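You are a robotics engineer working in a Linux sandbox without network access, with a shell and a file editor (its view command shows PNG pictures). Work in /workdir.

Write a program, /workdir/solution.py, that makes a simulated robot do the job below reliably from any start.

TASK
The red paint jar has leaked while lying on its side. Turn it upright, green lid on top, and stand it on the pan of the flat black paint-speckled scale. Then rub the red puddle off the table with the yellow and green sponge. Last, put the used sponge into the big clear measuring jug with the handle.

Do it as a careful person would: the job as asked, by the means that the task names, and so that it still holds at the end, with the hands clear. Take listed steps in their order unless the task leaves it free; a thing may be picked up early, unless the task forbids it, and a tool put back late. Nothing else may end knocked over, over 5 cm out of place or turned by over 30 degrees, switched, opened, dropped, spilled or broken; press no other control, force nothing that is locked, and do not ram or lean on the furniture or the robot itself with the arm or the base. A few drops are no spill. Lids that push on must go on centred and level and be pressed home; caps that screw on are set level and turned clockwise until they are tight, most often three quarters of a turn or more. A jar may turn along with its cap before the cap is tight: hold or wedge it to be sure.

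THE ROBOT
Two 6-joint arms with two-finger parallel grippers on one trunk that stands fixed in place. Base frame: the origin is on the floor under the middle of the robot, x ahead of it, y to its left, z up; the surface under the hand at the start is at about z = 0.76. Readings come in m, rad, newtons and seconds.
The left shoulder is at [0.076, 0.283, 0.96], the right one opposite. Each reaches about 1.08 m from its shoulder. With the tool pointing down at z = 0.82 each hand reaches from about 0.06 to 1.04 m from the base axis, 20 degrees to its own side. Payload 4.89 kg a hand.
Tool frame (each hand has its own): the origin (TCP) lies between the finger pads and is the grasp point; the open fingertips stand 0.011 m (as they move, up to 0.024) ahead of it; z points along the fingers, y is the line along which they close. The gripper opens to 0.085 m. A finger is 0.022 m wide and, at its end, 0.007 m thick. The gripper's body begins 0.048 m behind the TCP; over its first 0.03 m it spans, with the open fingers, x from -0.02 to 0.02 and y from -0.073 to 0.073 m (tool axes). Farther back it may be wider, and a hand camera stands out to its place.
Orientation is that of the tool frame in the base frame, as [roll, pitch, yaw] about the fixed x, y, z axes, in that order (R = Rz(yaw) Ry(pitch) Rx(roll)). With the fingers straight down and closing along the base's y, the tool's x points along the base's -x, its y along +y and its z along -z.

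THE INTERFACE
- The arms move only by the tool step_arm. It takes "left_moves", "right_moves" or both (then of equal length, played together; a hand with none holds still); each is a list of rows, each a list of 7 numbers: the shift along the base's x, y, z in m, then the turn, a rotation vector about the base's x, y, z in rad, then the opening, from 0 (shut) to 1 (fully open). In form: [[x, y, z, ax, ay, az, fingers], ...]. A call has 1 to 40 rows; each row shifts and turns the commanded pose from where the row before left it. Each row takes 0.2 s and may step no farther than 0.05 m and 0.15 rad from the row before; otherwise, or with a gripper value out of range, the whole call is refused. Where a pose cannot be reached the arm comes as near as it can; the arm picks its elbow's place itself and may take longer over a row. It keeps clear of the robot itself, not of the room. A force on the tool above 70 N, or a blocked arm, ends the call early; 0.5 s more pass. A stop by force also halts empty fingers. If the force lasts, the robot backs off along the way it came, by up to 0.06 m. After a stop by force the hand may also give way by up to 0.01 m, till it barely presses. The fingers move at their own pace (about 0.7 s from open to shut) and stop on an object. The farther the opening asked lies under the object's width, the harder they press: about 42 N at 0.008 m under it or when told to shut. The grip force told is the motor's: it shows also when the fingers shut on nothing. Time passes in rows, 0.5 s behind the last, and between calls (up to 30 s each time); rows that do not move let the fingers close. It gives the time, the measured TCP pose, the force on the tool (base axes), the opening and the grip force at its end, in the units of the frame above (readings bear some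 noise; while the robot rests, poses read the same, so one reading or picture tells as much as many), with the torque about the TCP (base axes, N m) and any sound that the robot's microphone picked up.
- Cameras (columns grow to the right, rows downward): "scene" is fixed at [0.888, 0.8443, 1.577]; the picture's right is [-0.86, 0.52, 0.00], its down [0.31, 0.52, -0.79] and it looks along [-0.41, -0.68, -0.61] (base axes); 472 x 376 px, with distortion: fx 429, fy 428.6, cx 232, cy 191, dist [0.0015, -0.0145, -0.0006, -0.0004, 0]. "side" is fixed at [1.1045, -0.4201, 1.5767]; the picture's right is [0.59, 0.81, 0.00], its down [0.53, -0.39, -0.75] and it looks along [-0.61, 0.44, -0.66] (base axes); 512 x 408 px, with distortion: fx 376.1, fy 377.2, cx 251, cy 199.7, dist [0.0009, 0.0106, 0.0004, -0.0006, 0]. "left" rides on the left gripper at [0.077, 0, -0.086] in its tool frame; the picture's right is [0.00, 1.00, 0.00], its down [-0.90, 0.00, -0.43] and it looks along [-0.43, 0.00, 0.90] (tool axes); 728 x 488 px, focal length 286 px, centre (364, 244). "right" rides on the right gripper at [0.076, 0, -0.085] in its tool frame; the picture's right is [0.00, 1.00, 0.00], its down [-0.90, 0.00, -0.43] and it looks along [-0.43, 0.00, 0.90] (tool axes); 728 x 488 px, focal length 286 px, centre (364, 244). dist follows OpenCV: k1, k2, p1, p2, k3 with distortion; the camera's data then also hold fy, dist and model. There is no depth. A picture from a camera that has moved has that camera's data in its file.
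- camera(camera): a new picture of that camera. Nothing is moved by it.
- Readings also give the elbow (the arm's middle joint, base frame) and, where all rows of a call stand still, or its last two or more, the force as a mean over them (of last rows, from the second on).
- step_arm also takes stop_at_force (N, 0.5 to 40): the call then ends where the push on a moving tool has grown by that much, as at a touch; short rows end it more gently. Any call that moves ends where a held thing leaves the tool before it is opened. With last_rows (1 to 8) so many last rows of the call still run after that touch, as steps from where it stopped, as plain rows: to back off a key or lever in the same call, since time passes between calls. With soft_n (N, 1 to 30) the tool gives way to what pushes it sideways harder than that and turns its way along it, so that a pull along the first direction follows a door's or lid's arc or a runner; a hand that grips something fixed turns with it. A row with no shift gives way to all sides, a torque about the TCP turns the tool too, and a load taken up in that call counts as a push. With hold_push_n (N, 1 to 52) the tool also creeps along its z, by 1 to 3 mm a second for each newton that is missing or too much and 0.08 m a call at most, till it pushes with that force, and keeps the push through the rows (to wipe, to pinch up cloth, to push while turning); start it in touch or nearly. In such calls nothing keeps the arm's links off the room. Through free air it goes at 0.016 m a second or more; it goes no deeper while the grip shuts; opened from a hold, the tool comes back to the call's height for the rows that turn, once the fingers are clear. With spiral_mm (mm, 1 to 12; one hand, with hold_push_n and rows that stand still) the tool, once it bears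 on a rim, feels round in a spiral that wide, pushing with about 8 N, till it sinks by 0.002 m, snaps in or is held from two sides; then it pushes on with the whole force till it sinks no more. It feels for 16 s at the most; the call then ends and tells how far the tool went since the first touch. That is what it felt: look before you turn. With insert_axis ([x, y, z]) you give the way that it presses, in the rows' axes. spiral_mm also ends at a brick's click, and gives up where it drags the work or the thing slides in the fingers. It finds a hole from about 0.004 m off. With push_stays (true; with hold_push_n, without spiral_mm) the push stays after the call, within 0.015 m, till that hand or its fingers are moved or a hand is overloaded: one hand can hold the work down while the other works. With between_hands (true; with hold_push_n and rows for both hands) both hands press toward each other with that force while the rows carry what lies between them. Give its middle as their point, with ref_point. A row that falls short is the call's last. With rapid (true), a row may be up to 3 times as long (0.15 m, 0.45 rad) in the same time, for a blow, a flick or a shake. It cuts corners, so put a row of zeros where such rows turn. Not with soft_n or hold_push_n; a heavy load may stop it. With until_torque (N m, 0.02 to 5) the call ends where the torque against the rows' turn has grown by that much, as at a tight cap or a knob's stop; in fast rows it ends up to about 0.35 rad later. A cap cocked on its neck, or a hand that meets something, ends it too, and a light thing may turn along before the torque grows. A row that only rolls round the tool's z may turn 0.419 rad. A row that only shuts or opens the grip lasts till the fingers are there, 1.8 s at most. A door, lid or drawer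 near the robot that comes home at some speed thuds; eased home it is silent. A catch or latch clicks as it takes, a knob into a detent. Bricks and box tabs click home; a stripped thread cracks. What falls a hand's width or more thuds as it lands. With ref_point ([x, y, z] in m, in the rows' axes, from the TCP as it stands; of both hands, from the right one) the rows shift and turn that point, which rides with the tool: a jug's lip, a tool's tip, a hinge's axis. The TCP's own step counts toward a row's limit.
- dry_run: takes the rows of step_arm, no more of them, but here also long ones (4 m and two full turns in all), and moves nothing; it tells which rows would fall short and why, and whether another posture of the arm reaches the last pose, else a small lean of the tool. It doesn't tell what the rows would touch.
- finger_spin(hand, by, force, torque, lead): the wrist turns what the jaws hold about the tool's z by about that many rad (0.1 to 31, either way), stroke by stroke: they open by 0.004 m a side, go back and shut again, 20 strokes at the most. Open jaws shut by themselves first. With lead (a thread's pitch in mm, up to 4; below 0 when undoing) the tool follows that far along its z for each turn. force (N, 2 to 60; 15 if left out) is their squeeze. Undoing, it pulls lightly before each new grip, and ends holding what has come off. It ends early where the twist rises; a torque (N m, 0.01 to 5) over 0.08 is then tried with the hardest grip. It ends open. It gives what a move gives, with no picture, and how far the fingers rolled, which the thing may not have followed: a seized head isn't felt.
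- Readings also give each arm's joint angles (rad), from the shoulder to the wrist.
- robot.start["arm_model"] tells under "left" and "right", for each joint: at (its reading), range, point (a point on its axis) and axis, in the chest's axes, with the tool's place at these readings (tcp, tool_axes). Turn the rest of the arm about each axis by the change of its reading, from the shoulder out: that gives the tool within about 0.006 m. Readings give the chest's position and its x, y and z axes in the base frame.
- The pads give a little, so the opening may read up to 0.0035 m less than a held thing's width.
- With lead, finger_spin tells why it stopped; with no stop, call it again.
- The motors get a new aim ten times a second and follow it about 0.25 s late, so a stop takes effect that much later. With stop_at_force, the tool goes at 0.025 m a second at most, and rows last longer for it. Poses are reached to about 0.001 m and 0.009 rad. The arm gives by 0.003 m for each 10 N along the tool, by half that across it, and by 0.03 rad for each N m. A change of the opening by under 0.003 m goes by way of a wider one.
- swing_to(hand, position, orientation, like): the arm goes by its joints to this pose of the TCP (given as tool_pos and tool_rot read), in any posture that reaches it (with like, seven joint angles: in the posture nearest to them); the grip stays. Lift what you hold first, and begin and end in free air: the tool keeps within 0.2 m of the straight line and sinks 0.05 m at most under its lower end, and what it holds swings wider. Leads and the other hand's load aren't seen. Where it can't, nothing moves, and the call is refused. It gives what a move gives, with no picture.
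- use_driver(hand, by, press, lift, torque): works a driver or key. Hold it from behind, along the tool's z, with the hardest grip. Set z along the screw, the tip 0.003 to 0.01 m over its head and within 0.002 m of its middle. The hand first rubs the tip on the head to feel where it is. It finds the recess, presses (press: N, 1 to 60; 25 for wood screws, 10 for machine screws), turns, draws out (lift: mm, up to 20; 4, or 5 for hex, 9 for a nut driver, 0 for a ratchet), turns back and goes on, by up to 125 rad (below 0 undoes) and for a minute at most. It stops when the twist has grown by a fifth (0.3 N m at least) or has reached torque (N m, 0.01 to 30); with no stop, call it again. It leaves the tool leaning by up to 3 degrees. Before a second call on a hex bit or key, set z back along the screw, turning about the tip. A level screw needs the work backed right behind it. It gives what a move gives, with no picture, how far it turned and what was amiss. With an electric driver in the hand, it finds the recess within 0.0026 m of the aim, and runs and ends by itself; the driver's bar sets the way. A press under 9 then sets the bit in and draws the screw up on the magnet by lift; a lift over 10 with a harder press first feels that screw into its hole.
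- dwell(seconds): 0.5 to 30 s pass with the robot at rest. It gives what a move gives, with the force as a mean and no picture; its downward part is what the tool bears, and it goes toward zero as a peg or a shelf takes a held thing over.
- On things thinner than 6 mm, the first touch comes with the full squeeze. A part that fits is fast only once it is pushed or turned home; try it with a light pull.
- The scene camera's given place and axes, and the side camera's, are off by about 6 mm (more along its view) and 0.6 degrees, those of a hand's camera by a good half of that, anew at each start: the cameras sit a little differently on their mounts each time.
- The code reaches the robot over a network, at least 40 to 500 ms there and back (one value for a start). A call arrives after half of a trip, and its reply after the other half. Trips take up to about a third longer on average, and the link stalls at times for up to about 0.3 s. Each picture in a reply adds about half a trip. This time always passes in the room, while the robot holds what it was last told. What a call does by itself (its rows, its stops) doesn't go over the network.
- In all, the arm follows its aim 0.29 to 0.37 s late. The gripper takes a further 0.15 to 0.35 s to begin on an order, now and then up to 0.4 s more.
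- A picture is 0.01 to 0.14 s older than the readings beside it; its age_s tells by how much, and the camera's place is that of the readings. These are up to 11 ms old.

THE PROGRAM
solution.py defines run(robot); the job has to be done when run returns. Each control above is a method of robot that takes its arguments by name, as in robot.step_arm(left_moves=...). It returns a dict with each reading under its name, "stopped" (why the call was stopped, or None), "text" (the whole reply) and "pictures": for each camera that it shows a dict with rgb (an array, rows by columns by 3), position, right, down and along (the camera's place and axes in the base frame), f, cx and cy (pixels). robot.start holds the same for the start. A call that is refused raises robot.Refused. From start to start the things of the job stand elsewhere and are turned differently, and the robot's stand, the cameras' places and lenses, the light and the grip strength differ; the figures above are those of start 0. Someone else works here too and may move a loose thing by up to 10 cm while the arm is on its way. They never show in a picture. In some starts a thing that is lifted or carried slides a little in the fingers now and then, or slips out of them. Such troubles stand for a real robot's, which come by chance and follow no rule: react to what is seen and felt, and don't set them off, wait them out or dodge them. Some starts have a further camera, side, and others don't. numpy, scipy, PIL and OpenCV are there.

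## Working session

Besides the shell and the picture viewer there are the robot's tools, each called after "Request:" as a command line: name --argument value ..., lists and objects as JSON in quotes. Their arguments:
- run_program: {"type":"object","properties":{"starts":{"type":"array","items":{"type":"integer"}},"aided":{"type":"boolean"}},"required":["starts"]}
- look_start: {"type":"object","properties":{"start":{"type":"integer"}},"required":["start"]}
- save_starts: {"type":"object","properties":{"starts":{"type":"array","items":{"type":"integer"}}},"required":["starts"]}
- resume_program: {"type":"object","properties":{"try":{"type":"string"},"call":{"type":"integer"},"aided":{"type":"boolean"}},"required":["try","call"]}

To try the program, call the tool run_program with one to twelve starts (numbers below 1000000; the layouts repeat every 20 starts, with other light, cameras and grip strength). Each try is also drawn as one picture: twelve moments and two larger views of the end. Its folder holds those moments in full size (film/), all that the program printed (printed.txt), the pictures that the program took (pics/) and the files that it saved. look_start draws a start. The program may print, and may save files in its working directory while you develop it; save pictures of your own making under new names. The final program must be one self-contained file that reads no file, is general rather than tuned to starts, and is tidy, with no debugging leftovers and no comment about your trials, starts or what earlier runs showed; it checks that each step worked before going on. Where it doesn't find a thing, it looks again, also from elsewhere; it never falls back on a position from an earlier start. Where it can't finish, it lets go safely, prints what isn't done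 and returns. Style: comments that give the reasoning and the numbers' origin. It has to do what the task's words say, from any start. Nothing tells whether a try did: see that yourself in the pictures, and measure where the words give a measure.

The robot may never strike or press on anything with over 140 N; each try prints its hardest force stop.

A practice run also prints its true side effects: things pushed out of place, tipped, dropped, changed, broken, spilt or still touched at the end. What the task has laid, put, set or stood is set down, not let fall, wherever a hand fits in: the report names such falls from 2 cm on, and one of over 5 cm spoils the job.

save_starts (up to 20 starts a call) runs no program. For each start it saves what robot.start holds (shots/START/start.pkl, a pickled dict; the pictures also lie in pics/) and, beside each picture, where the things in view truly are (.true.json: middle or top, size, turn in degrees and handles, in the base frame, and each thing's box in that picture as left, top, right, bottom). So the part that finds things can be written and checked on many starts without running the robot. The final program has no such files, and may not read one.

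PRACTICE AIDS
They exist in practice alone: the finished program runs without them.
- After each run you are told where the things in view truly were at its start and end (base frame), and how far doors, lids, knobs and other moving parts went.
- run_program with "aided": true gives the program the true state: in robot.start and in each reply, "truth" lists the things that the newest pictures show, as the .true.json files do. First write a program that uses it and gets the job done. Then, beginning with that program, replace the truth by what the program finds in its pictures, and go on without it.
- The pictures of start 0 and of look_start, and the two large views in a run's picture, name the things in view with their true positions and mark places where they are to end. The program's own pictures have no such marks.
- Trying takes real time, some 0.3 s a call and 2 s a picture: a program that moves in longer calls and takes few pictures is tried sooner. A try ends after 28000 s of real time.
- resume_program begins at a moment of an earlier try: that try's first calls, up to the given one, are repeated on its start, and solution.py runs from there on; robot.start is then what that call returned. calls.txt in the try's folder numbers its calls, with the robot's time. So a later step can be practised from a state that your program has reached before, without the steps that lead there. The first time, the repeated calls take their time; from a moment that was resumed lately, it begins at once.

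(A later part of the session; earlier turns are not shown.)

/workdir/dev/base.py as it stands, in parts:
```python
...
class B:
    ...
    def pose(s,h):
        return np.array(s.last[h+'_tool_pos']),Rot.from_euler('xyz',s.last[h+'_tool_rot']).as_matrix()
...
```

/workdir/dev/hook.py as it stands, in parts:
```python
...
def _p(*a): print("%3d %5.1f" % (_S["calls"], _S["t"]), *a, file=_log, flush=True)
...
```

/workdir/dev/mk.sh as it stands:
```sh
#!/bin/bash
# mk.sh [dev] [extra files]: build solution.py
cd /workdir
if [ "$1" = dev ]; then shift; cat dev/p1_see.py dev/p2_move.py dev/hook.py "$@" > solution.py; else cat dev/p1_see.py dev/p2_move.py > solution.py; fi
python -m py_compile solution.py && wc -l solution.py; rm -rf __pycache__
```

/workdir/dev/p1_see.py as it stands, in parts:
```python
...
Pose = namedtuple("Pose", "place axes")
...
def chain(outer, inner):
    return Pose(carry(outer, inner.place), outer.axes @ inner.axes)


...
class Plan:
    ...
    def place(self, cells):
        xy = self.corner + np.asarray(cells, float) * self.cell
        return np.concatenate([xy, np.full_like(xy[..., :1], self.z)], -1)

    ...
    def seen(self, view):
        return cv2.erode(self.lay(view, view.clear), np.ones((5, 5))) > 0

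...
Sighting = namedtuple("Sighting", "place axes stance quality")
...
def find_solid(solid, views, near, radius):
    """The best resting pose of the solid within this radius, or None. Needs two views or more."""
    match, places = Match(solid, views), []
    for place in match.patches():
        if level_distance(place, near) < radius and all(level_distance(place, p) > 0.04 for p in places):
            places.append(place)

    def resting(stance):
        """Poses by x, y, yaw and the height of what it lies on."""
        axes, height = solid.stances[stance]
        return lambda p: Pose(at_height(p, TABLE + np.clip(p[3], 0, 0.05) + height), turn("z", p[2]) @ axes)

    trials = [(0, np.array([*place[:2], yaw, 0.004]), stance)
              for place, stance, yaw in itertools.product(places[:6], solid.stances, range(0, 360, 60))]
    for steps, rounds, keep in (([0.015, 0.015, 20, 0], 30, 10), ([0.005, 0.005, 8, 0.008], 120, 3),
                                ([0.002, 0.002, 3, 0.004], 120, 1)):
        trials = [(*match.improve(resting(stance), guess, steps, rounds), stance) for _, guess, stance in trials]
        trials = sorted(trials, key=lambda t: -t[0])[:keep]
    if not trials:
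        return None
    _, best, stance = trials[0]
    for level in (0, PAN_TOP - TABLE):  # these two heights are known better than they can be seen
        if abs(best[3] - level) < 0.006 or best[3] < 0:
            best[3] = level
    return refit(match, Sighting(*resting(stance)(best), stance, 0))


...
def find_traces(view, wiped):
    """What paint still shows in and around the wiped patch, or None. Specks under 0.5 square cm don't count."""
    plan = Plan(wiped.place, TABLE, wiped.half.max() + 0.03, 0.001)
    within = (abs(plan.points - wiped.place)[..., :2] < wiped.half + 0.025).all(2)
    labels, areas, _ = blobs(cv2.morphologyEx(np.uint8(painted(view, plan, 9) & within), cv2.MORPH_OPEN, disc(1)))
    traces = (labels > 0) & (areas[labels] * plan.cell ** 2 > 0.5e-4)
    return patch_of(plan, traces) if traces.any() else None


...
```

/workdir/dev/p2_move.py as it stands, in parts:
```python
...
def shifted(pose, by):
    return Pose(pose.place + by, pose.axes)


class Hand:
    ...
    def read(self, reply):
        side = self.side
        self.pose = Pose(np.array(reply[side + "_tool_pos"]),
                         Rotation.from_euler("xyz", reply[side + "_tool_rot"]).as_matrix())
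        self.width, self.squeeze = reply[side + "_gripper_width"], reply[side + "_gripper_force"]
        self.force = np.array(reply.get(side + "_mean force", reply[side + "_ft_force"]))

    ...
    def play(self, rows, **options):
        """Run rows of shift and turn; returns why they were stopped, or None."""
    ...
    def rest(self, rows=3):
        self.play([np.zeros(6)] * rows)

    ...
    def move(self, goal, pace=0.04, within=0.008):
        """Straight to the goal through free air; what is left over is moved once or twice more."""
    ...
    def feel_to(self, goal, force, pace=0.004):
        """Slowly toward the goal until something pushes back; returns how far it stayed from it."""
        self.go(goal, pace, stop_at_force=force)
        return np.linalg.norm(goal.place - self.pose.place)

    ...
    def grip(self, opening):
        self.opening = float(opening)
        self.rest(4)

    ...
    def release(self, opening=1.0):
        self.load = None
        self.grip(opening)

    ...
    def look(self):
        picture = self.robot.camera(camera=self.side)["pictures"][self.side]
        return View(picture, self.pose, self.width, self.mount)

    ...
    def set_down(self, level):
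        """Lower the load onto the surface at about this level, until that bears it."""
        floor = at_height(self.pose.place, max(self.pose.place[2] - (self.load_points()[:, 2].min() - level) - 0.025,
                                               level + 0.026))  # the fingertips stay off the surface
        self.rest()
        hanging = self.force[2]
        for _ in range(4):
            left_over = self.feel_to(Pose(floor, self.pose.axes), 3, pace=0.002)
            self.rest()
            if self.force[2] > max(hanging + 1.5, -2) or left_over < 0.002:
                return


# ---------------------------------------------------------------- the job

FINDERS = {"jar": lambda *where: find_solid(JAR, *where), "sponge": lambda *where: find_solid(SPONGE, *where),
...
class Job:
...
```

```bash
cd /workdir/runs/012_start0 && ls | head -80 | tr '\n' ' '; cut -c1-200 trace.txt | head -230
```

```text
calls.txt film film.png pics printed.txt solution.py trace.txt v001l.pkl v002l.pkl v003l.pkl v004l.pkl v005r.pkl v006r.pkl v007r.pkl v008r.pkl v009r.pkl v010r.pkl v011l.pkl v012l.pkl v013r.pkl v014r.pkl v015r.pkl v016l.pkl v017r.pkl v018r.pkl v019r.pkl v020r.pkl v021r.pkl v022r.pkl v023r.pkl v024r.pkl v025r.pkl v026r.pkl v027r.pkl v028r.pkl v029r.pkl v030r.pkl v031r.pkl v032r.pkl v033r.pkl v034r.pkl v035r.pkl v036r.pkl v037r.pkl v038r.pkl v039r.pkl v040r.pkl v041r.pkl v042r.pkl v043r.pkl v044r.pkl v045r.pkl v046r.pkl   0   0.0 > survey
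  0   0.0 > park
  2   1.8     r 5 [ 0.502 -0.318  1.14 ] F [-0.2 -0.6 -0.6] w 0.0853 0.1   
  3   4.6     l 11 [0.641 0.228 1.049] F [ 0.1 -0.3 -0.2] w 0.085 0.1   
  4   4.6 TRUTH red paint jar [0.813, -0.088, 0.796] 90.0 90
  4   4.6 TRUTH sponge [0.522, -0.084, 0.776] None None
  4   4.6 TRUTH measuring jug [0.524, 0.498, 0.832] -166.0 0
  4   4.6 TRUTH paint scale [0.55, 0.1, 0.769] -90.0 0
  4   4.6   look v001l
  5   9.4     l 20 [0.699 0.226 1.05 ] F [-0.4 -0.  -0. ] w 0.085 0.1   
  6   9.4   look v002l
  7  12.8     l 13 [0.63  0.161 1.06 ] F [ 0.3 -0.1  0. ] w 0.085 0.1   
  8  12.8   look v003l
  9  15.2     l 8 [0.608 0.388 1.117] F [-0.3  0.5 -0. ] w 0.085 0.2   
 10  15.2   look v004l
 10  15.2 = find_mount [-0.    -0.     0.007  0.003  0.001 -0.004]
 10  15.2 = find jug None
 10  15.2 > survey
 10  15.2 > park
 12  20.1     l 5 [0.502 0.423 1.143] F [-0.6  0.5 -0.1] w 0.085 0.0   
 13  23.0     r 11 [ 0.638 -0.071  1.052] F [0.6 0.8 0.2] w 0.0853 0.1   
 14  23.0   look v005r
 15  28.0     r 20 [ 0.7   -0.067  1.048] F [0.1 0.3 0.3] w 0.0853 0.0   
 16  28.0   look v006r
 17  31.4     r 13 [ 0.631 -0.     1.061] F [-0.1  0.1 -0. ] w 0.0853 0.0   
 18  31.4   look v007r
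 19  33.6     r 7 [ 0.607 -0.151  1.119] F [ 0.1 -0.8 -0. ] w 0.0853 0.1   
 20  33.6   look v008r
 20  33.6 = find_mount [-0.001 -0.001 -0.009 -0.004  0.002  0.003]
 20  33.6 = find jar lying [ 0.81  -0.09   0.796] x-1 z-1 q0.52
 20  33.6 = find scale flat [0.55  0.094 0.778] x0 z-180 q0.79
 20  33.6 = find puddle Patch(place=array([ 0.55 , -0.268,  0.76 ]), half=array([0.038, 0.05 ]), area=np.float64(0.0059))
 20  33.6 = find sponge flat [ 0.524 -0.084  0.782] x84 z-180 q0.80
 20  33.6 > persist
 20  33.6 > stand_jar
 20  33.6 > locate
 22  46.2     r 9 [ 0.841 -0.148  1.012] F [ 0.4 -0.1  0. ] w 0.0853 0.1   
 23  46.2   look v009r
 25  48.2     r 5 [ 0.841 -0.029  1.01 ] F [-0.5  0.2  0.5] w 0.0853 0.0   
 26  48.2   look v010r
 26  48.2 = find jar lying [ 0.812 -0.089  0.796] x0 z0 q0.53
 26  48.2 > locate
 26  48.2 > park
 28  52.7     r 14 [ 0.501 -0.32   1.14 ] F [-1.  -0.6 -0.2] w 0.0853 0.1   
 30  55.5     l 10 [0.579 0.151 1.069] F [ 0.1 -0.5 -0. ] w 0.085 0.0   
 31  55.5   look v011l
 33  57.4     l 5 [0.581 0.034 1.073] F [ 0.1 -0.9  0.5] w 0.085 0.0   
 34  57.4   look v012l
 34  57.4 = find scale flat [0.548 0.096 0.778] x0 z-180 q0.78
 34  57.4 > watch_pan
 36  61.7     l 8 [0.565 0.256 1.076] F [-0.6  0.6 -0.1] w 0.085 0.0   
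 36  61.7 > take_lying_jar
 38  65.1     r 13 [ 0.782 -0.09   0.966] F [ 0.6  0.4 -0. ] w 0.0853 0.1   
 39  66.8     r 5 [ 0.783 -0.089  0.875] F [ 0.1  0.1 -0.2] w 0.0853 0.0   
 40  66.8   look v013r
 40  66.8 = confirm jar lying [ 0.811 -0.089  0.796] x-0 z-0 q0.51
 40  66.8 = crowded_side [ 0.004  1.    -0.   ]
 40  66.8 > shove
 42  68.7     r 5 [ 0.782 -0.09   0.966] F [-0.   0.1  0.2] w 0.0853 0.0   
 43  70.4     r 5 [ 0.817 -0.095  0.964] F [-0.4  0.1  0. ] w 0.0853 0.1   
 44  72.1     r 5 [ 0.82  -0.093  0.85 ] F [ 0.1  0.2 -0.3] w 0.0853 0.0   
 45  73.3     r 3 [ 0.816 -0.096  0.851] F [-0.1 -0.   0.2] w 0.0853 0.0   
 46  75.6     r 8 [ 0.817 -0.098  0.836] F [ 0.2 -0.   0.4] w 0.0853 0.0 {'stop_at_force': 6}  
 47  78.9     r 13 [ 0.816 -0.139  0.837] F [0.2 2.2 4.2] w 0.0853 1.0 {'stop_at_force': 15}  
 48  80.8     r 6 [ 0.817 -0.135  0.866] F [0.2 0.2 0.1] w 0.0853 0.2   
 50  82.5     r 5 [ 0.817 -0.132  0.964] F [ 0.  -0.4  0.6] w 0.0853 0.1   
 51  84.2     r 5 [ 0.78  -0.133  0.965] F [-0.5 -0.   0.2] w 0.0853 0.1   
 52  85.9     r 5 [ 0.782 -0.13   0.877] F [ 0.4 -0.2 -0.1] w 0.0853 0.0   
 53  85.9 TRUTH red paint jar [0.812, -0.118, 0.796] 90.0 90
 53  85.9   look v014r
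 53  85.9 = confirm jar lying [ 0.81  -0.119  0.796] x-1 z-1 q0.62
 53  85.9 = crowded_side None
 54  88.0     r 6 [ 0.809 -0.117  0.85 ] F [0.3 0.1 0.4] w 0.0853 0.0   
 55  91.3     r 13 [ 0.807 -0.117  0.809] F [-0.1  0.  -0.1] w 0.0853 0.1 {'stop_at_force': 5}  
 56  93.2     r 4 [ 0.807 -0.118  0.809] F [-0.  -0.   0.1] w 0.0735 41.7   
 56  93.2 > right_the_jar
 56  93.2 > lift_jar
 57  94.9     r 5 [ 0.807 -0.119  0.83 ] F [-0.1  0.1 -5. ] w 0.0735 41.6   
 58  97.4     r 9 [ 0.75  -0.133  0.88 ] F [-0.6 -0.3 -5.2] w 0.0735 42.0   
 59 100.7     r 13 [ 0.674 -0.157  0.876] F [ 0.1  0.  -5. ] w 0.0735 41.9   
 60 103.1     r 9 [ 0.676 -0.162  0.867] F [-0.5  0.5 -4.8] w 0.0735 41.6   
 60 103.1 > put_on_pan
 61 103.1 TRUTH red paint jar [0.671, -0.15, 0.862] 20.0 1
 61 103.1   look v015r
 61 103.1 = find_held held [0.004 0.    0.016] x180 z180 q0.80
 62 104.6     r 3 [ 0.676 -0.162  0.872] F [ 0.  -0.4 -5. ] w 0.0735 41.9   
 63 108.5     r 16 [0.571 0.084 0.87 ] F [-0.3  0.4 -5.1] w 0.0735 42.3   
 64 108.5 TRUTH red paint jar [0.566, 0.097, 0.865] 20.0 1
 64 108.5   look v016l
 65 108.5   look v017r
 65 108.5 = find scale flat [0.548 0.096 0.778] x0 z-180 q0.34
 65 108.5 > put_jar_down
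 66 111.4     r 3 [0.571 0.084 0.87 ] F [-0.1  0.  -5.1] w 0.0735 41.9   
 67 114.9     r 25 [0.572 0.083 0.847] F [ 0.9 -0.8 -4. ] w 0.0735 41.6 {'stop_at_force': 3} stopped in row 15 (right hand): the force on the tool changed by as much as was asked; the 
 68 116.2     r 3 [0.572 0.084 0.847] F [ 0.4 -0.2 -3.8] w 0.0735 41.7   
 69 117.3     r 13 [0.572 0.084 0.847] F [ 0.6 -0.2 -2.7] w 0.0735 41.4 {'stop_at_force': 3} stopped in row 3 (right hand): the force on the tool changed by as much as was asked; the  
 70 118.6     r 3 [0.572 0.084 0.847] F [-0.1 -0.4 -3.6] w 0.0735 42.0   
 71 119.8     r 13 [0.572 0.084 0.847] F [ 1.  -1.  -2.3] w 0.0735 42.3 {'stop_at_force': 3} stopped in row 3 (right hand): the force on the tool changed by as much as was asked; the  
 72 121.0     r 3 [0.572 0.084 0.847] F [ 0.  -0.1 -3.7] w 0.0735 41.6   
 73 122.1     r 13 [0.572 0.084 0.847] F [ 0.6  0.  -4.3] w 0.0735 41.7 {'stop_at_force': 3} stopped in row 2 (right hand): the force on the tool changed by as much as was asked; the  
 74 123.4     r 3 [0.572 0.084 0.847] F [-0.3 -0.5 -3.5] w 0.0735 42.3   
 75 125.2     r 4 [0.572 0.084 0.847] F [-0.1 -0.  -0.5] w 0.0853 0.0   
 76 128.1     r 11 [0.601 0.003 0.931] F [0.1 0.  0.2] w 0.0853 0.1   
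 76 128.1 > stand_jar
 76 128.1 > locate
 76 128.1 > park
 78 130.3     l 7 [0.5   0.42  1.143] F [-0.2  0.8  0.2] w 0.085 0.0   
 80 131.6     r 3 [0.601 0.004 0.965] F [-0.1 -0.1  0.5] w 0.0853 0.0   
 81 135.1     r 14 [0.597 0.038 1.011] F [ 0.2 -0.2 -0. ] w 0.0853 0.1   
 82 135.1 TRUTH red paint jar [0.567, 0.097, 0.841] 20.0 0
 82 135.1   look v018r
 84 137.0     r 5 [0.596 0.158 1.008] F [-0.1  0.2  0.2] w 0.0853 0.1   
 85 137.0   look v019r
 85 137.0 = find jar upright [0.567 0.097 0.841] x-63 z-180 q0.70
 85 137.0 > locate
 85 137.0 > park
 87 139.1     r 3 [0.578 0.155 1.011] F [-0.1 -0.1 -0.2] w 0.0853 0.0   
 88 139.1   look v020r
 90 140.9     r 5 [0.575 0.036 1.01 ] F [ 0.  -0.7 -0.1] w 0.0853 0.1   
 91 140.9   look v021r
 91 140.9 = find scale flat [0.55  0.098 0.778] x0 z-180 q0.49
 91 140.9 > persist
 91 140.9 > wipe_puddle
 91 140.9 > locate
 93 145.4     r 9 [ 0.585 -0.207  1.011] F [-0.3 -0.7 -0. ] w 0.0853 0.0   
 94 145.4   look v022r
 96 147.5     r 6 [ 0.583 -0.332  1.01 ] F [-0.2 -0.8  0.2] w 0.0853 0.0   
 97 147.5   look v023r
 97 147.5 = find puddle Patch(place=array([ 0.553, -0.268,  0.76 ]), half=array([0.041, 0.048]), area=np.float64(0.005788))
 97 147.5 > locate
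 99 149.8     r 7 [ 0.555 -0.144  1.011] F [ 0.1  0.6 -0. ] w 0.0853 0.1   
100 149.8   look v024r
102 151.9     r 6 [ 0.552 -0.022  1.01 ] F [-0.1  1.   0.1] w 0.0853 0.0   
103 151.9   look v025r
103 151.9 = find sponge flat [ 0.52  -0.085  0.784] x82 z-180 q0.82
103 151.9 > fetch_sponge
104 151.9 > take_sponge
106 156.8     r 15 [ 0.519 -0.085  0.965] F [ 0.2 -0.   0. ] w 0.0853 0.1   
107 158.5     r 5 [ 0.519 -0.086  0.847] F [ 0.4  0.3 -0.4] w 0.0853 0.0   
108 158.5   look v026r
108 158.5 = confirm sponge flat [ 0.521 -0.088  0.784] x83 z-180 q0.91
109 160.1     r 4 [ 0.521 -0.087  0.821] F [ 0.  -0.1 -0.1] w 0.0853 0.0   
110 162.4     r 8 [ 0.521 -0.086  0.8  ] F [-0.1 -0.1  0.1] w 0.0853 0.0 {'stop_at_force': 4}  
111 164.7     r 4 [ 0.522 -0.086  0.802] F [-0.1 -0.1  3.9] w 0.04 6.8   
112 166.5     r 6 [ 0.521 -0.086  0.829] F [-0.1  0.2 -0.2] w 0.0391 4.1   
112 166.5 > rub
112 166.5 > carry_sponge
113 170.2     r 15 [ 0.553 -0.268  0.821] F [-0.2 -0.3  0.1] w 0.0391 4.2   
114 170.2 TRUTH sponge [0.555, -0.268, 0.788] None None
114 170.2   look v027r
114 170.2 = find_held held [-0.001  0.     0.036] x-180 z158 q0.81
115 171.6     r 3 [ 0.552 -0.269  0.814] F [ 0.1 -0.3 -0.2] w 0.0391 4.1   
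116 172.9     r 3 [ 0.552 -0.269  0.814] F [-0.2  0.1 -0.4] w 0.0391 4.5   
117 174.8     r 16 [ 0.553 -0.269  0.808] F [0.4 0.6 2.5] w 0.0394 4.9 {'stop_at_force': 3} stopped in row 6 (right hand): the force on the tool changed by as much as was asked; the  
118 176.1     r 3 [ 0.553 -0.269  0.808] F [-0.1  0.   2.3] w 0.0394 4.9   
119 184.8     r 40 [ 0.553 -0.267  0.799] F [-0.4  4.   6.4] w 0.0398 7.0 {'hold_push_n': 7}  
120 193.4     r 40 [ 0.539 -0.222  0.798] F [ 0.6 -3.5  6.4] w 0.0398 7.0 {'hold_push_n': 7}  
121 202.1     r 40 [ 0.539 -0.222  0.798] F [ 0.9 -3.8  7.3] w 0.0398 7.4 {'hold_push_n': 7}  
122 210.8     r 40 [ 0.553 -0.222  0.798] F [ 0.1 -4.7  7.1] w 0.0398 7.3 {'hold_push_n': 7}  
123 214.7     r 16 [ 0.553 -0.27   0.798] F [ 0.6 -3.6  7.9] w 0.0398 7.9 {'hold_push_n': 7}  
124 216.5     r 6 [ 0.553 -0.269  0.826] F [-0.2 -0.3 -0.4] w 0.0392 3.9   
125 219.0     r 9 [ 0.663 -0.267  0.879] F [ 0.4 -0.   0. ] w 0.0392 3.7   
126 219.0 TRUTH sponge [0.665, -0.267, 0.846] None None
126 219.0   look v028r
126 219.0 = find_traces Patch(place=array([ 0.562, -0.269,  0.76 ]), half=array([0.004, 0.005]), area=np.float64(6.5e-05))
126 219.0 > wipe_puddle
126 219.0 > rub
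126 219.0 > carry_sponge
127 221.4     r 8 [ 0.562 -0.269  0.819] F [-0.4  0.1 -0.1] w 0.0392 4.2   
128 221.4 TRUTH sponge [0.564, -0.269, 0.787] None None
128 221.4   look v029r
128 221.4 = find_held held [-0.001  0.     0.037] x-180 z158 q0.81
129 222.8     r 3 [ 0.561 -0.27   0.816] F [ 0.1  0.1 -0.2] w 0.0392 4.4   
130 224.1     r 3 [ 0.561 -0.27   0.816] F [-0.1  0.1 -0. ] w 0.0392 4.2   
131 226.1     r 16 [ 0.56  -0.271  0.808] F [-0.3  0.   1.9] w 0.0397 4.6 {'stop_at_force': 3} stopped in row 7 (right hand): the force on the tool changed by as much as was asked; the  
132 227.3     r 3 [ 0.56  -0.271  0.808] F [-0.2 -0.1  2.1] w 0.0397 4.9   
133 236.0     r 40 [ 0.56  -0.272  0.799] F [-0.4 -3.1  5.7] w 0.0401 6.9 {'hold_push_n': 7}  
134 244.7     r 40 [ 0.547 -0.254  0.798] F [2.4 0.  7.4] w 0.0401 7.2 {'hold_push_n': 7}  
135 252.4     r 35 [ 0.56  -0.272  0.797] F [ 0.4 -3.9  7.3] w 0.0401 7.6 {'hold_push_n': 7}  
136 254.3     r 6 [ 0.559 -0.269  0.824] F [-0.1 -0.1 -0.2] w 0.0393 4.0   
137 256.6     r 8 [ 0.663 -0.27   0.881] F [ 0.2 -0.1 -0.1] w 0.0393 3.9   
138 256.6 TRUTH sponge [0.666, -0.27, 0.848] None None
138 256.6   look v030r
138 256.6 = find_traces Patch(place=array([ 0.562, -0.269,  0.76 ]), half=array([0.004, 0.005]), area=np.float64(6.7e-05))
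138 256.6 > wipe_puddle
138 256.6 > rub
138 256.6 > carry_sponge
139 259.0     r 8 [ 0.562 -0.268  0.821] F [-0.4  0.2 -0. ] w 0.0393 4.3   
140 259.0 TRUTH sponge [0.564, -0.268, 0.788] None None
140 259.0   look v031r
140 259.0 = find_held held [-0.001  0.     0.038] x-180 z158 q0.81
141 260.4     r 3 [ 0.56  -0.269  0.815] F [ 0.  -0.  -0.5] w 0.0393 4.3   
142 261.7     r 3 [ 0.56  -0.269  0.815] F [ 0.  -0.1 -0.3] w 0.0393 3.4   
143 263.5     r 15 [ 0.56  -0.269  0.808] F [-0.4  0.1  2.1] w 0.0397 5.6 {'stop_at_force': 3} stopped in row 6 (right hand): the force on the tool changed by as much as was asked; the  
144 264.8     r 3 [ 0.56  -0.269  0.808] F [-0.6  0.3  1.8] w 0.0397 5.0   
145 273.5     r 40 [ 0.561 -0.271  0.798] F [-0.5 -4.2  6.2] w 0.0398 7.2 {'hold_push_n': 7}  
146 282.1     r 40 [ 0.548 -0.253  0.798] F [2.  0.  7.3] w 0.0398 7.4 {'hold_push_n': 7}  
147 289.8     r 35 [ 0.562 -0.271  0.797] F [-0.7 -4.   6.8] w 0.0398 7.2 {'hold_push_n': 7}  
148 291.7     r 6 [ 0.56  -0.271  0.825] F [-0.   0.1 -0.2] w 0.0394 4.6   
149 294.0     r 8 [ 0.665 -0.267  0.878] F [ 0.5  0.1 -0.2] w 0.0394 4.0   
150 294.0 TRUTH sponge [0.667, -0.267, 0.846] None None
150 294.0   look v032r
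150 294.0 = find_traces Patch(place=array([ 0.562, -0.269,  0.76 ]), half=array([0.004, 0.005]), area=np.float64(6.599999999999999e-05))
150 294.0 > wipe_puddle
150 294.0 > rub
150 294.0 > carry_sponge
151 296.4     r 8 [ 0.563 -0.27   0.823] F [-0.2  0.1 -0.4] w 0.0394 4.6   
152 296.4 TRUTH sponge [0.565, -0.27, 0.79] None None
152 296.4   look v033r
152 296.4 = find_held held [-0.001  0.     0.037] x-180 z158 q0.81
153 297.8     r 3 [ 0.559 -0.27   0.815] F [ 0.  -0.  -0.1] w 0.0394 3.9   
154 299.1     r 3 [ 0.559 -0.27   0.815] F [ 0.2 -0.2  0. ] w 0.0394 3.8   
155 301.0     r 16 [ 0.558 -0.269  0.808] F [-0.4 -0.2  1.3] w 0.0394 5.3 {'stop_at_force': 3} stopped in row 7 (right hand): the force on the tool changed by as much as was asked; the  
156 302.3     r 3 [ 0.558 -0.269  0.808] F [-0.3 -0.3  2. ] w 0.0394 4.5   
157 310.9     r 40 [ 0.558 -0.27   0.799] F [-0.5 -2.3  5.7] w 0.0403 7.1 {'hold_push_n': 7}  
158 319.6     r 40 [ 0.546 -0.252  0.798] F [1.6 0.9 6.4] w 0.0403 7.1 {'hold_push_n': 7}  
159 327.3     r 35 [ 0.559 -0.269  0.797] F [-1.2 -4.1  6.7] w 0.0403 7.1 {'hold_push_n': 7}  
160 329.2     r 6 [ 0.56  -0.267  0.825] F [-0.1  0.1  0.3] w 0.0395 4.1   
161 331.5     r 8 [ 0.665 -0.269  0.879] F [0.3 0.1 0. ] w 0.0395 4.1   
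162 331.5 TRUTH sponge [0.667, -0.269, 0.846] None None
162 331.5   look v034r
162 331.5 = find_traces Patch(place=array([ 0.562, -0.269,  0.76 ]), half=array([0.004, 0.005]), area=np.float64(6.7e-05))
162 331.5 > wipe_puddle
162 331.5 > rub
162 331.5 > carry_sponge
163 333.9     r 8 [ 0.559 -0.271  0.819] F [-0.2  0.2 -0.2] w 0.0395 4.2   
164 333.9 TRUTH sponge [0.561, -0.271, 0.786] None None
164 333.9   look v035r
164 333.9 = find_held held [-0.001  0.     0.037] x-180 z158 q0.81
165 335.3     r 3 [ 0.559 -0.27   0.816] F [ 0.3  0.2 -0.4] w 0.0395 4.1   
```

View /workdir/runs/012_start0/film.png

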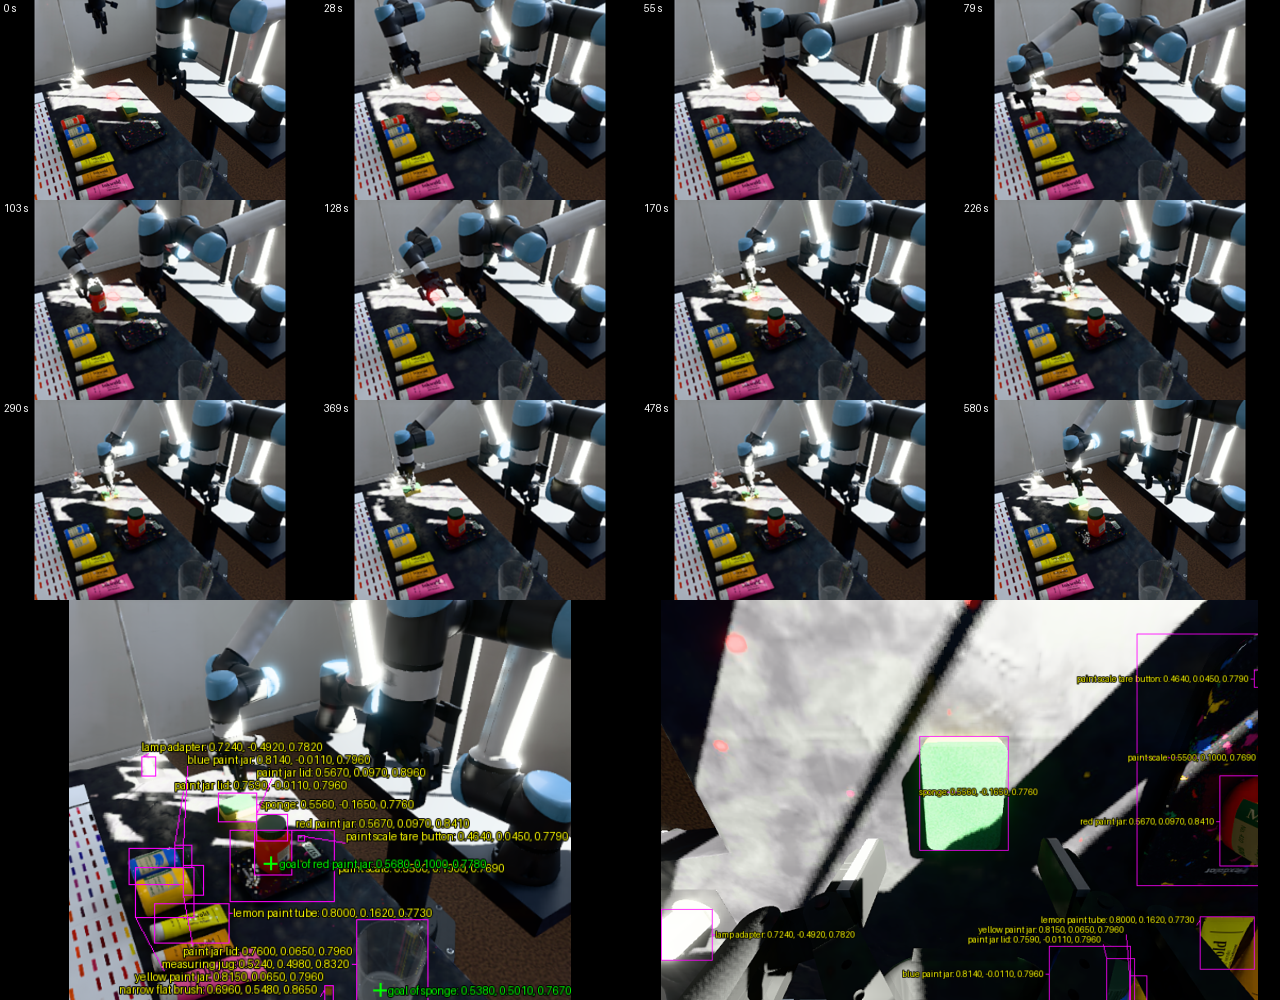

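```bash
cd /workdir && python - <<'E'
import re
p=open('dev/p1_see.py').read()
p=p.replace('''        if abs(best[3] - level) < 0.006 or best[3] < 0:
            best[3] = level
''','''        if abs(best[3] - level) < 0.009 or best[3] < 0:
            best[3] = level
''')
p=p.replace('''"""What paint still shows in and around the wiped patch, or None. Specks under 0.5 square cm don't count."""''','''"""What paint still shows in and around the wiped patch, or None. Specks under 1 square cm are old stains."""''')
p=p.replace("plan.cell ** 2 > 0.5e-4)","plan.cell ** 2 > 1e-4)")
open('dev/p1_see.py','w').write(p)
p=open('dev/p2_move.py').read()
old=p[p.index('        self.rest()\n        hanging = self.force[2]'):p.index('# ---------------------------------------------------------------- the job')]
new='''        self.feel_to(Pose(floor, self.pose.axes), 3, pace=0.002)
        self.rest()
        # The stop leaves it barely touching; each further 0.0005 hands 1.7 N of weight over.
        while self.force[2] < -1.5 and self.pose.place[2] > floor[2]:
            self.play([np.r_[-0.0005 * Z, 0, 0, 0]] + [np.zeros(6)] * 3)


'''
p=p.replace(old,new)
open('dev/p2_move.py','w').write(p)
E
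cat > dev/x_jug.py <<'E'

def _lij(self, over):
    hand, low = self.left, self.left.pose
    self.seen["sponge"] = Sighting(*chain(low, hand.hold), "set down", 0)
    _p("held", hand.hold.place, hand.hold.axes.ravel())
    hand.look()
    hand.release(0.43)
    hand.look()
    hand.move(shifted(low, 0.02 * Z), 0.004)
    hand.look()
    hand.grip(0.55)
    hand.look()
    hand.move(over, 0.015)
    hand.look()
    hand.grip(1)
Job.leave_in_jug = _lij
E
bash dev/mk.sh dev dev/x_jug.py
```

```text
1245 solution.py
```

Request:
run_program --starts '[0,2,12,13]' --aided true

```text
start 0: the program ran to its end; ended at 421 s after 260 calls; force stops 0; side effects: none; picture: runs/013_start0/film.png
truly, at the start (base frame, m): red paint jar middle [0.813, -0.088, 0.796], turned 90.0 degrees; paint scale pan top [0.568, 0.1, 0.778], turned -90.0 degrees; sponge middle [0.522, -0.084, 0.776]; measuring jug middle [0.524, 0.498, 0.832], turned -166.0 degrees; narrow flat brush middle [0.696, 0.548, 0.865], turned -40.0 degrees; wide flat brush middle [0.705, 0.598, 0.865], turned -160.0 degrees; detail brush middle [0.744, 0.565, 0.865], turned 80.0 degrees
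truly, at the end (base frame, m): red paint jar middle [0.567, 0.099, 0.841], turned 20.0 degrees; paint scale pan top [0.568, 0.1, 0.778], turned -90.0 degrees; sponge middle [0.541, 0.5, 0.811]; measuring jug middle [0.524, 0.498, 0.832], turned -166.0 degrees; narrow flat brush middle [0.696, 0.548, 0.865], turned -40.0 degrees; wide flat brush middle [0.705, 0.598, 0.865], turned -160.0 degrees; detail brush middle [0.744, 0.565, 0.865], turned 80.0 degrees; paint jar lid middle [0.567, 0.099, 0.896], turned 20.0 degrees; brush pot middle [0.715, 0.57, 0.807], turned 90.0 degrees
truly, parts that move: lemon tube lid turns from 0 (shut) to 150 (open) degrees: -0 at the start, -0 to -0 on the way, -0 at the end; ochre tube lid turns from 0 (shut) to 150 (open) degrees: -0 at the start, -0 to -0 on the way, -0 at the end; paint scale tare button slides from 0 (shut) to 2 (open) mm: -0 at the start, -0 to -0 on the way, -0 at the end; magenta tube lid turns from 0 (shut) to 150 (open) degrees: 0 at the start, 0 to 0 on the way, 0 at the end; clamp lamp key slides from 0 (shut) to 2 (open) mm: -0 at the start, -0 to -0 on the way, -0 at the end; pouring medium pump slides from 0 (shut) to 13 (open) mm: -0 at the start, -0 to -0 on the way, -0 at the end; white tube lid turns from 0 (shut) to 150 (open) degrees: -0 at the start, -0 to -0 on the way, -0 at the end
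Trying again: the right hand lost what it held.
Trying again: the right hand lost what it held.
Done: the jar stands on the scale, the puddle is gone and the sponge is in the jug.

start 2: the program ran to its end; ended at 297 s after 169 calls; force stops 0; side effects: none; picture: runs/013_start2/film.png
truly, at the start (base frame, m): red paint jar middle [0.863, -0.139, 0.796], turned 90.0 degrees; paint scale pan top [0.618, 0.05, 0.778], turned -90.0 degrees; sponge middle [0.498, -0.169, 0.776]; measuring jug middle [0.509, 0.233, 0.832], turned -172.0 degrees; paint scale tare button middle [0.514, -0.005, 0.779], slid to -0.0 (shut 0.0, open 0.002)
truly, at the end (base frame, m): red paint jar middle [0.617, 0.049, 0.841], turned 20.0 degrees; paint scale pan top [0.618, 0.05, 0.778], turned -90.0 degrees; sponge middle [0.52, 0.234, 0.811]; measuring jug middle [0.509, 0.233, 0.832], turned -172.0 degrees; narrow flat brush middle [0.746, 0.498, 0.865], turned -40.0 degrees; wide flat brush middle [0.755, 0.547, 0.865], turned -160.0 degrees; detail brush middle [0.794, 0.515, 0.865], turned 80.0 degrees; brush pot middle [0.765, 0.52, 0.807], turned 90.0 degrees
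truly, parts that move: paint scale tare button slides from 0 (shut) to 2 (open) mm: -0 at the start, -0 to -0 on the way, -0 at the end; magenta tube lid turns from 0 (shut) to 150 (open) degrees: 0 at the start, 0 to 0 on the way, 0 at the end; ochre tube lid turns from 0 (shut) to 150 (open) degrees: -0 at the start, -0 to -0 on the way, -0 at the end; lemon tube lid turns from 0 (shut) to 150 (open) degrees: -0 at the start, -0 to -0 on the way, -0 at the end; clamp lamp key slides from 0 (shut) to 2 (open) mm: -0 at the start, -0 to -0 on the way, -0 at the end
Done: the jar stands on the scale, the puddle is gone and the sponge is in the jug.

start 12: the program ran to its end; ended at 341 s after 172 calls; force stops 0; side effects: none; picture: runs/013_start12/film.png
truly, at the start (base frame, m): red paint jar middle [0.863, -0.089, 0.796], turned 90.0 degrees; paint scale pan top [0.618, 0.1, 0.778], turned -90.0 degrees; sponge middle [0.615, -0.139, 0.776]; measuring jug middle [0.62, 0.342, 0.832], turned -24.0 degrees
truly, at the end (base frame, m): red paint jar middle [0.617, 0.1, 0.841], turned 20.0 degrees; paint scale pan top [0.618, 0.1, 0.778], turned -90.0 degrees; sponge middle [0.614, 0.346, 0.811]; measuring jug middle [0.62, 0.342, 0.832], turned -24.0 degrees; narrow flat brush middle [0.746, 0.548, 0.865], turned -40.0 degrees; wide flat brush middle [0.755, 0.597, 0.865], turned -160.0 degrees; paint jar lid middle [0.617, 0.1, 0.896], turned 20.0 degrees; detail brush middle [0.794, 0.565, 0.865], turned 80.0 degrees
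truly, parts that move: paint scale tare button slides from 0 (shut) to 2 (open) mm: -0 at the start, -0 to -0 on the way, -0 at the end; lemon tube lid turns from 0 (shut) to 150 (open) degrees: -0 at the start, -0 to -0 on the way, -0 at the end; ochre tube lid turns from 0 (shut) to 150 (open) degrees: -0 at the start, -0 to -0 on the way, -0 at the end; magenta tube lid turns from 0 (shut) to 150 (open) degrees: 0 at the start, 0 to 0 on the way, 0 at the end; clamp lamp key slides from 0 (shut) to 2 (open) mm: -0 at the start, -0 to -0 on the way, -0 at the end
Done: the jar stands on the scale, the puddle is gone and the sponge is in the jug.

start 13: the program ran to its end; ended at 322 s after 177 calls; force stops 0; side effects: none; picture: runs/013_start13/film.png
truly, at the start (base frame, m): red paint jar middle [0.863, -0.039, 0.796], turned 90.0 degrees; paint scale pan top [0.618, 0.15, 0.778], turned -90.0 degrees; sponge middle [0.5, -0.038, 0.776]; measuring jug middle [0.572, 0.421, 0.832], turned 124.0 degrees; paint scale tare button middle [0.514, 0.095, 0.779], slid to -0.0 (shut 0.0, open 0.002); paint scale middle [0.6, 0.15, 0.769], turned -90.0 degrees; paint jar lid middle [0.807, -0.039, 0.796], turned 90.0 degrees; lamp adapter middle [0.774, -0.442, 0.782], turned 90.0 degrees
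truly, at the end (base frame, m): red paint jar middle [0.617, 0.148, 0.841], turned 20.0 degrees; paint scale pan top [0.618, 0.15, 0.778], turned -90.0 degrees; sponge middle [0.579, 0.406, 0.811]; measuring jug middle [0.572, 0.421, 0.832], turned 124.0 degrees; paint jar lid middle [0.617, 0.148, 0.896], turned 20.0 degrees; narrow flat brush middle [0.746, 0.598, 0.865], turned -40.0 degrees; wide flat brush middle [0.755, 0.647, 0.865], turned -160.0 degrees; detail brush middle [0.794, 0.615, 0.865], turned 80.0 degrees
truly, parts that move: paint scale tare button slides from 0 (shut) to 2 (open) mm: -0 at the start, -0 to -0 on the way, -0 at the end; lemon tube lid turns from 0 (shut) to 150 (open) degrees: -0 at the start, -0 to -0 on the way, -0 at the end; ochre tube lid turns from 0 (shut) to 150 (open) degrees: -0 at the start, -0 to -0 on the way, -0 at the end; clamp lamp key slides from 0 (shut) to 2 (open) mm: -0 at the start, -0 to -0 on the way, -0 at the end
Done: the jar stands on the scale, the puddle is gone and the sponge is in the jug.
```

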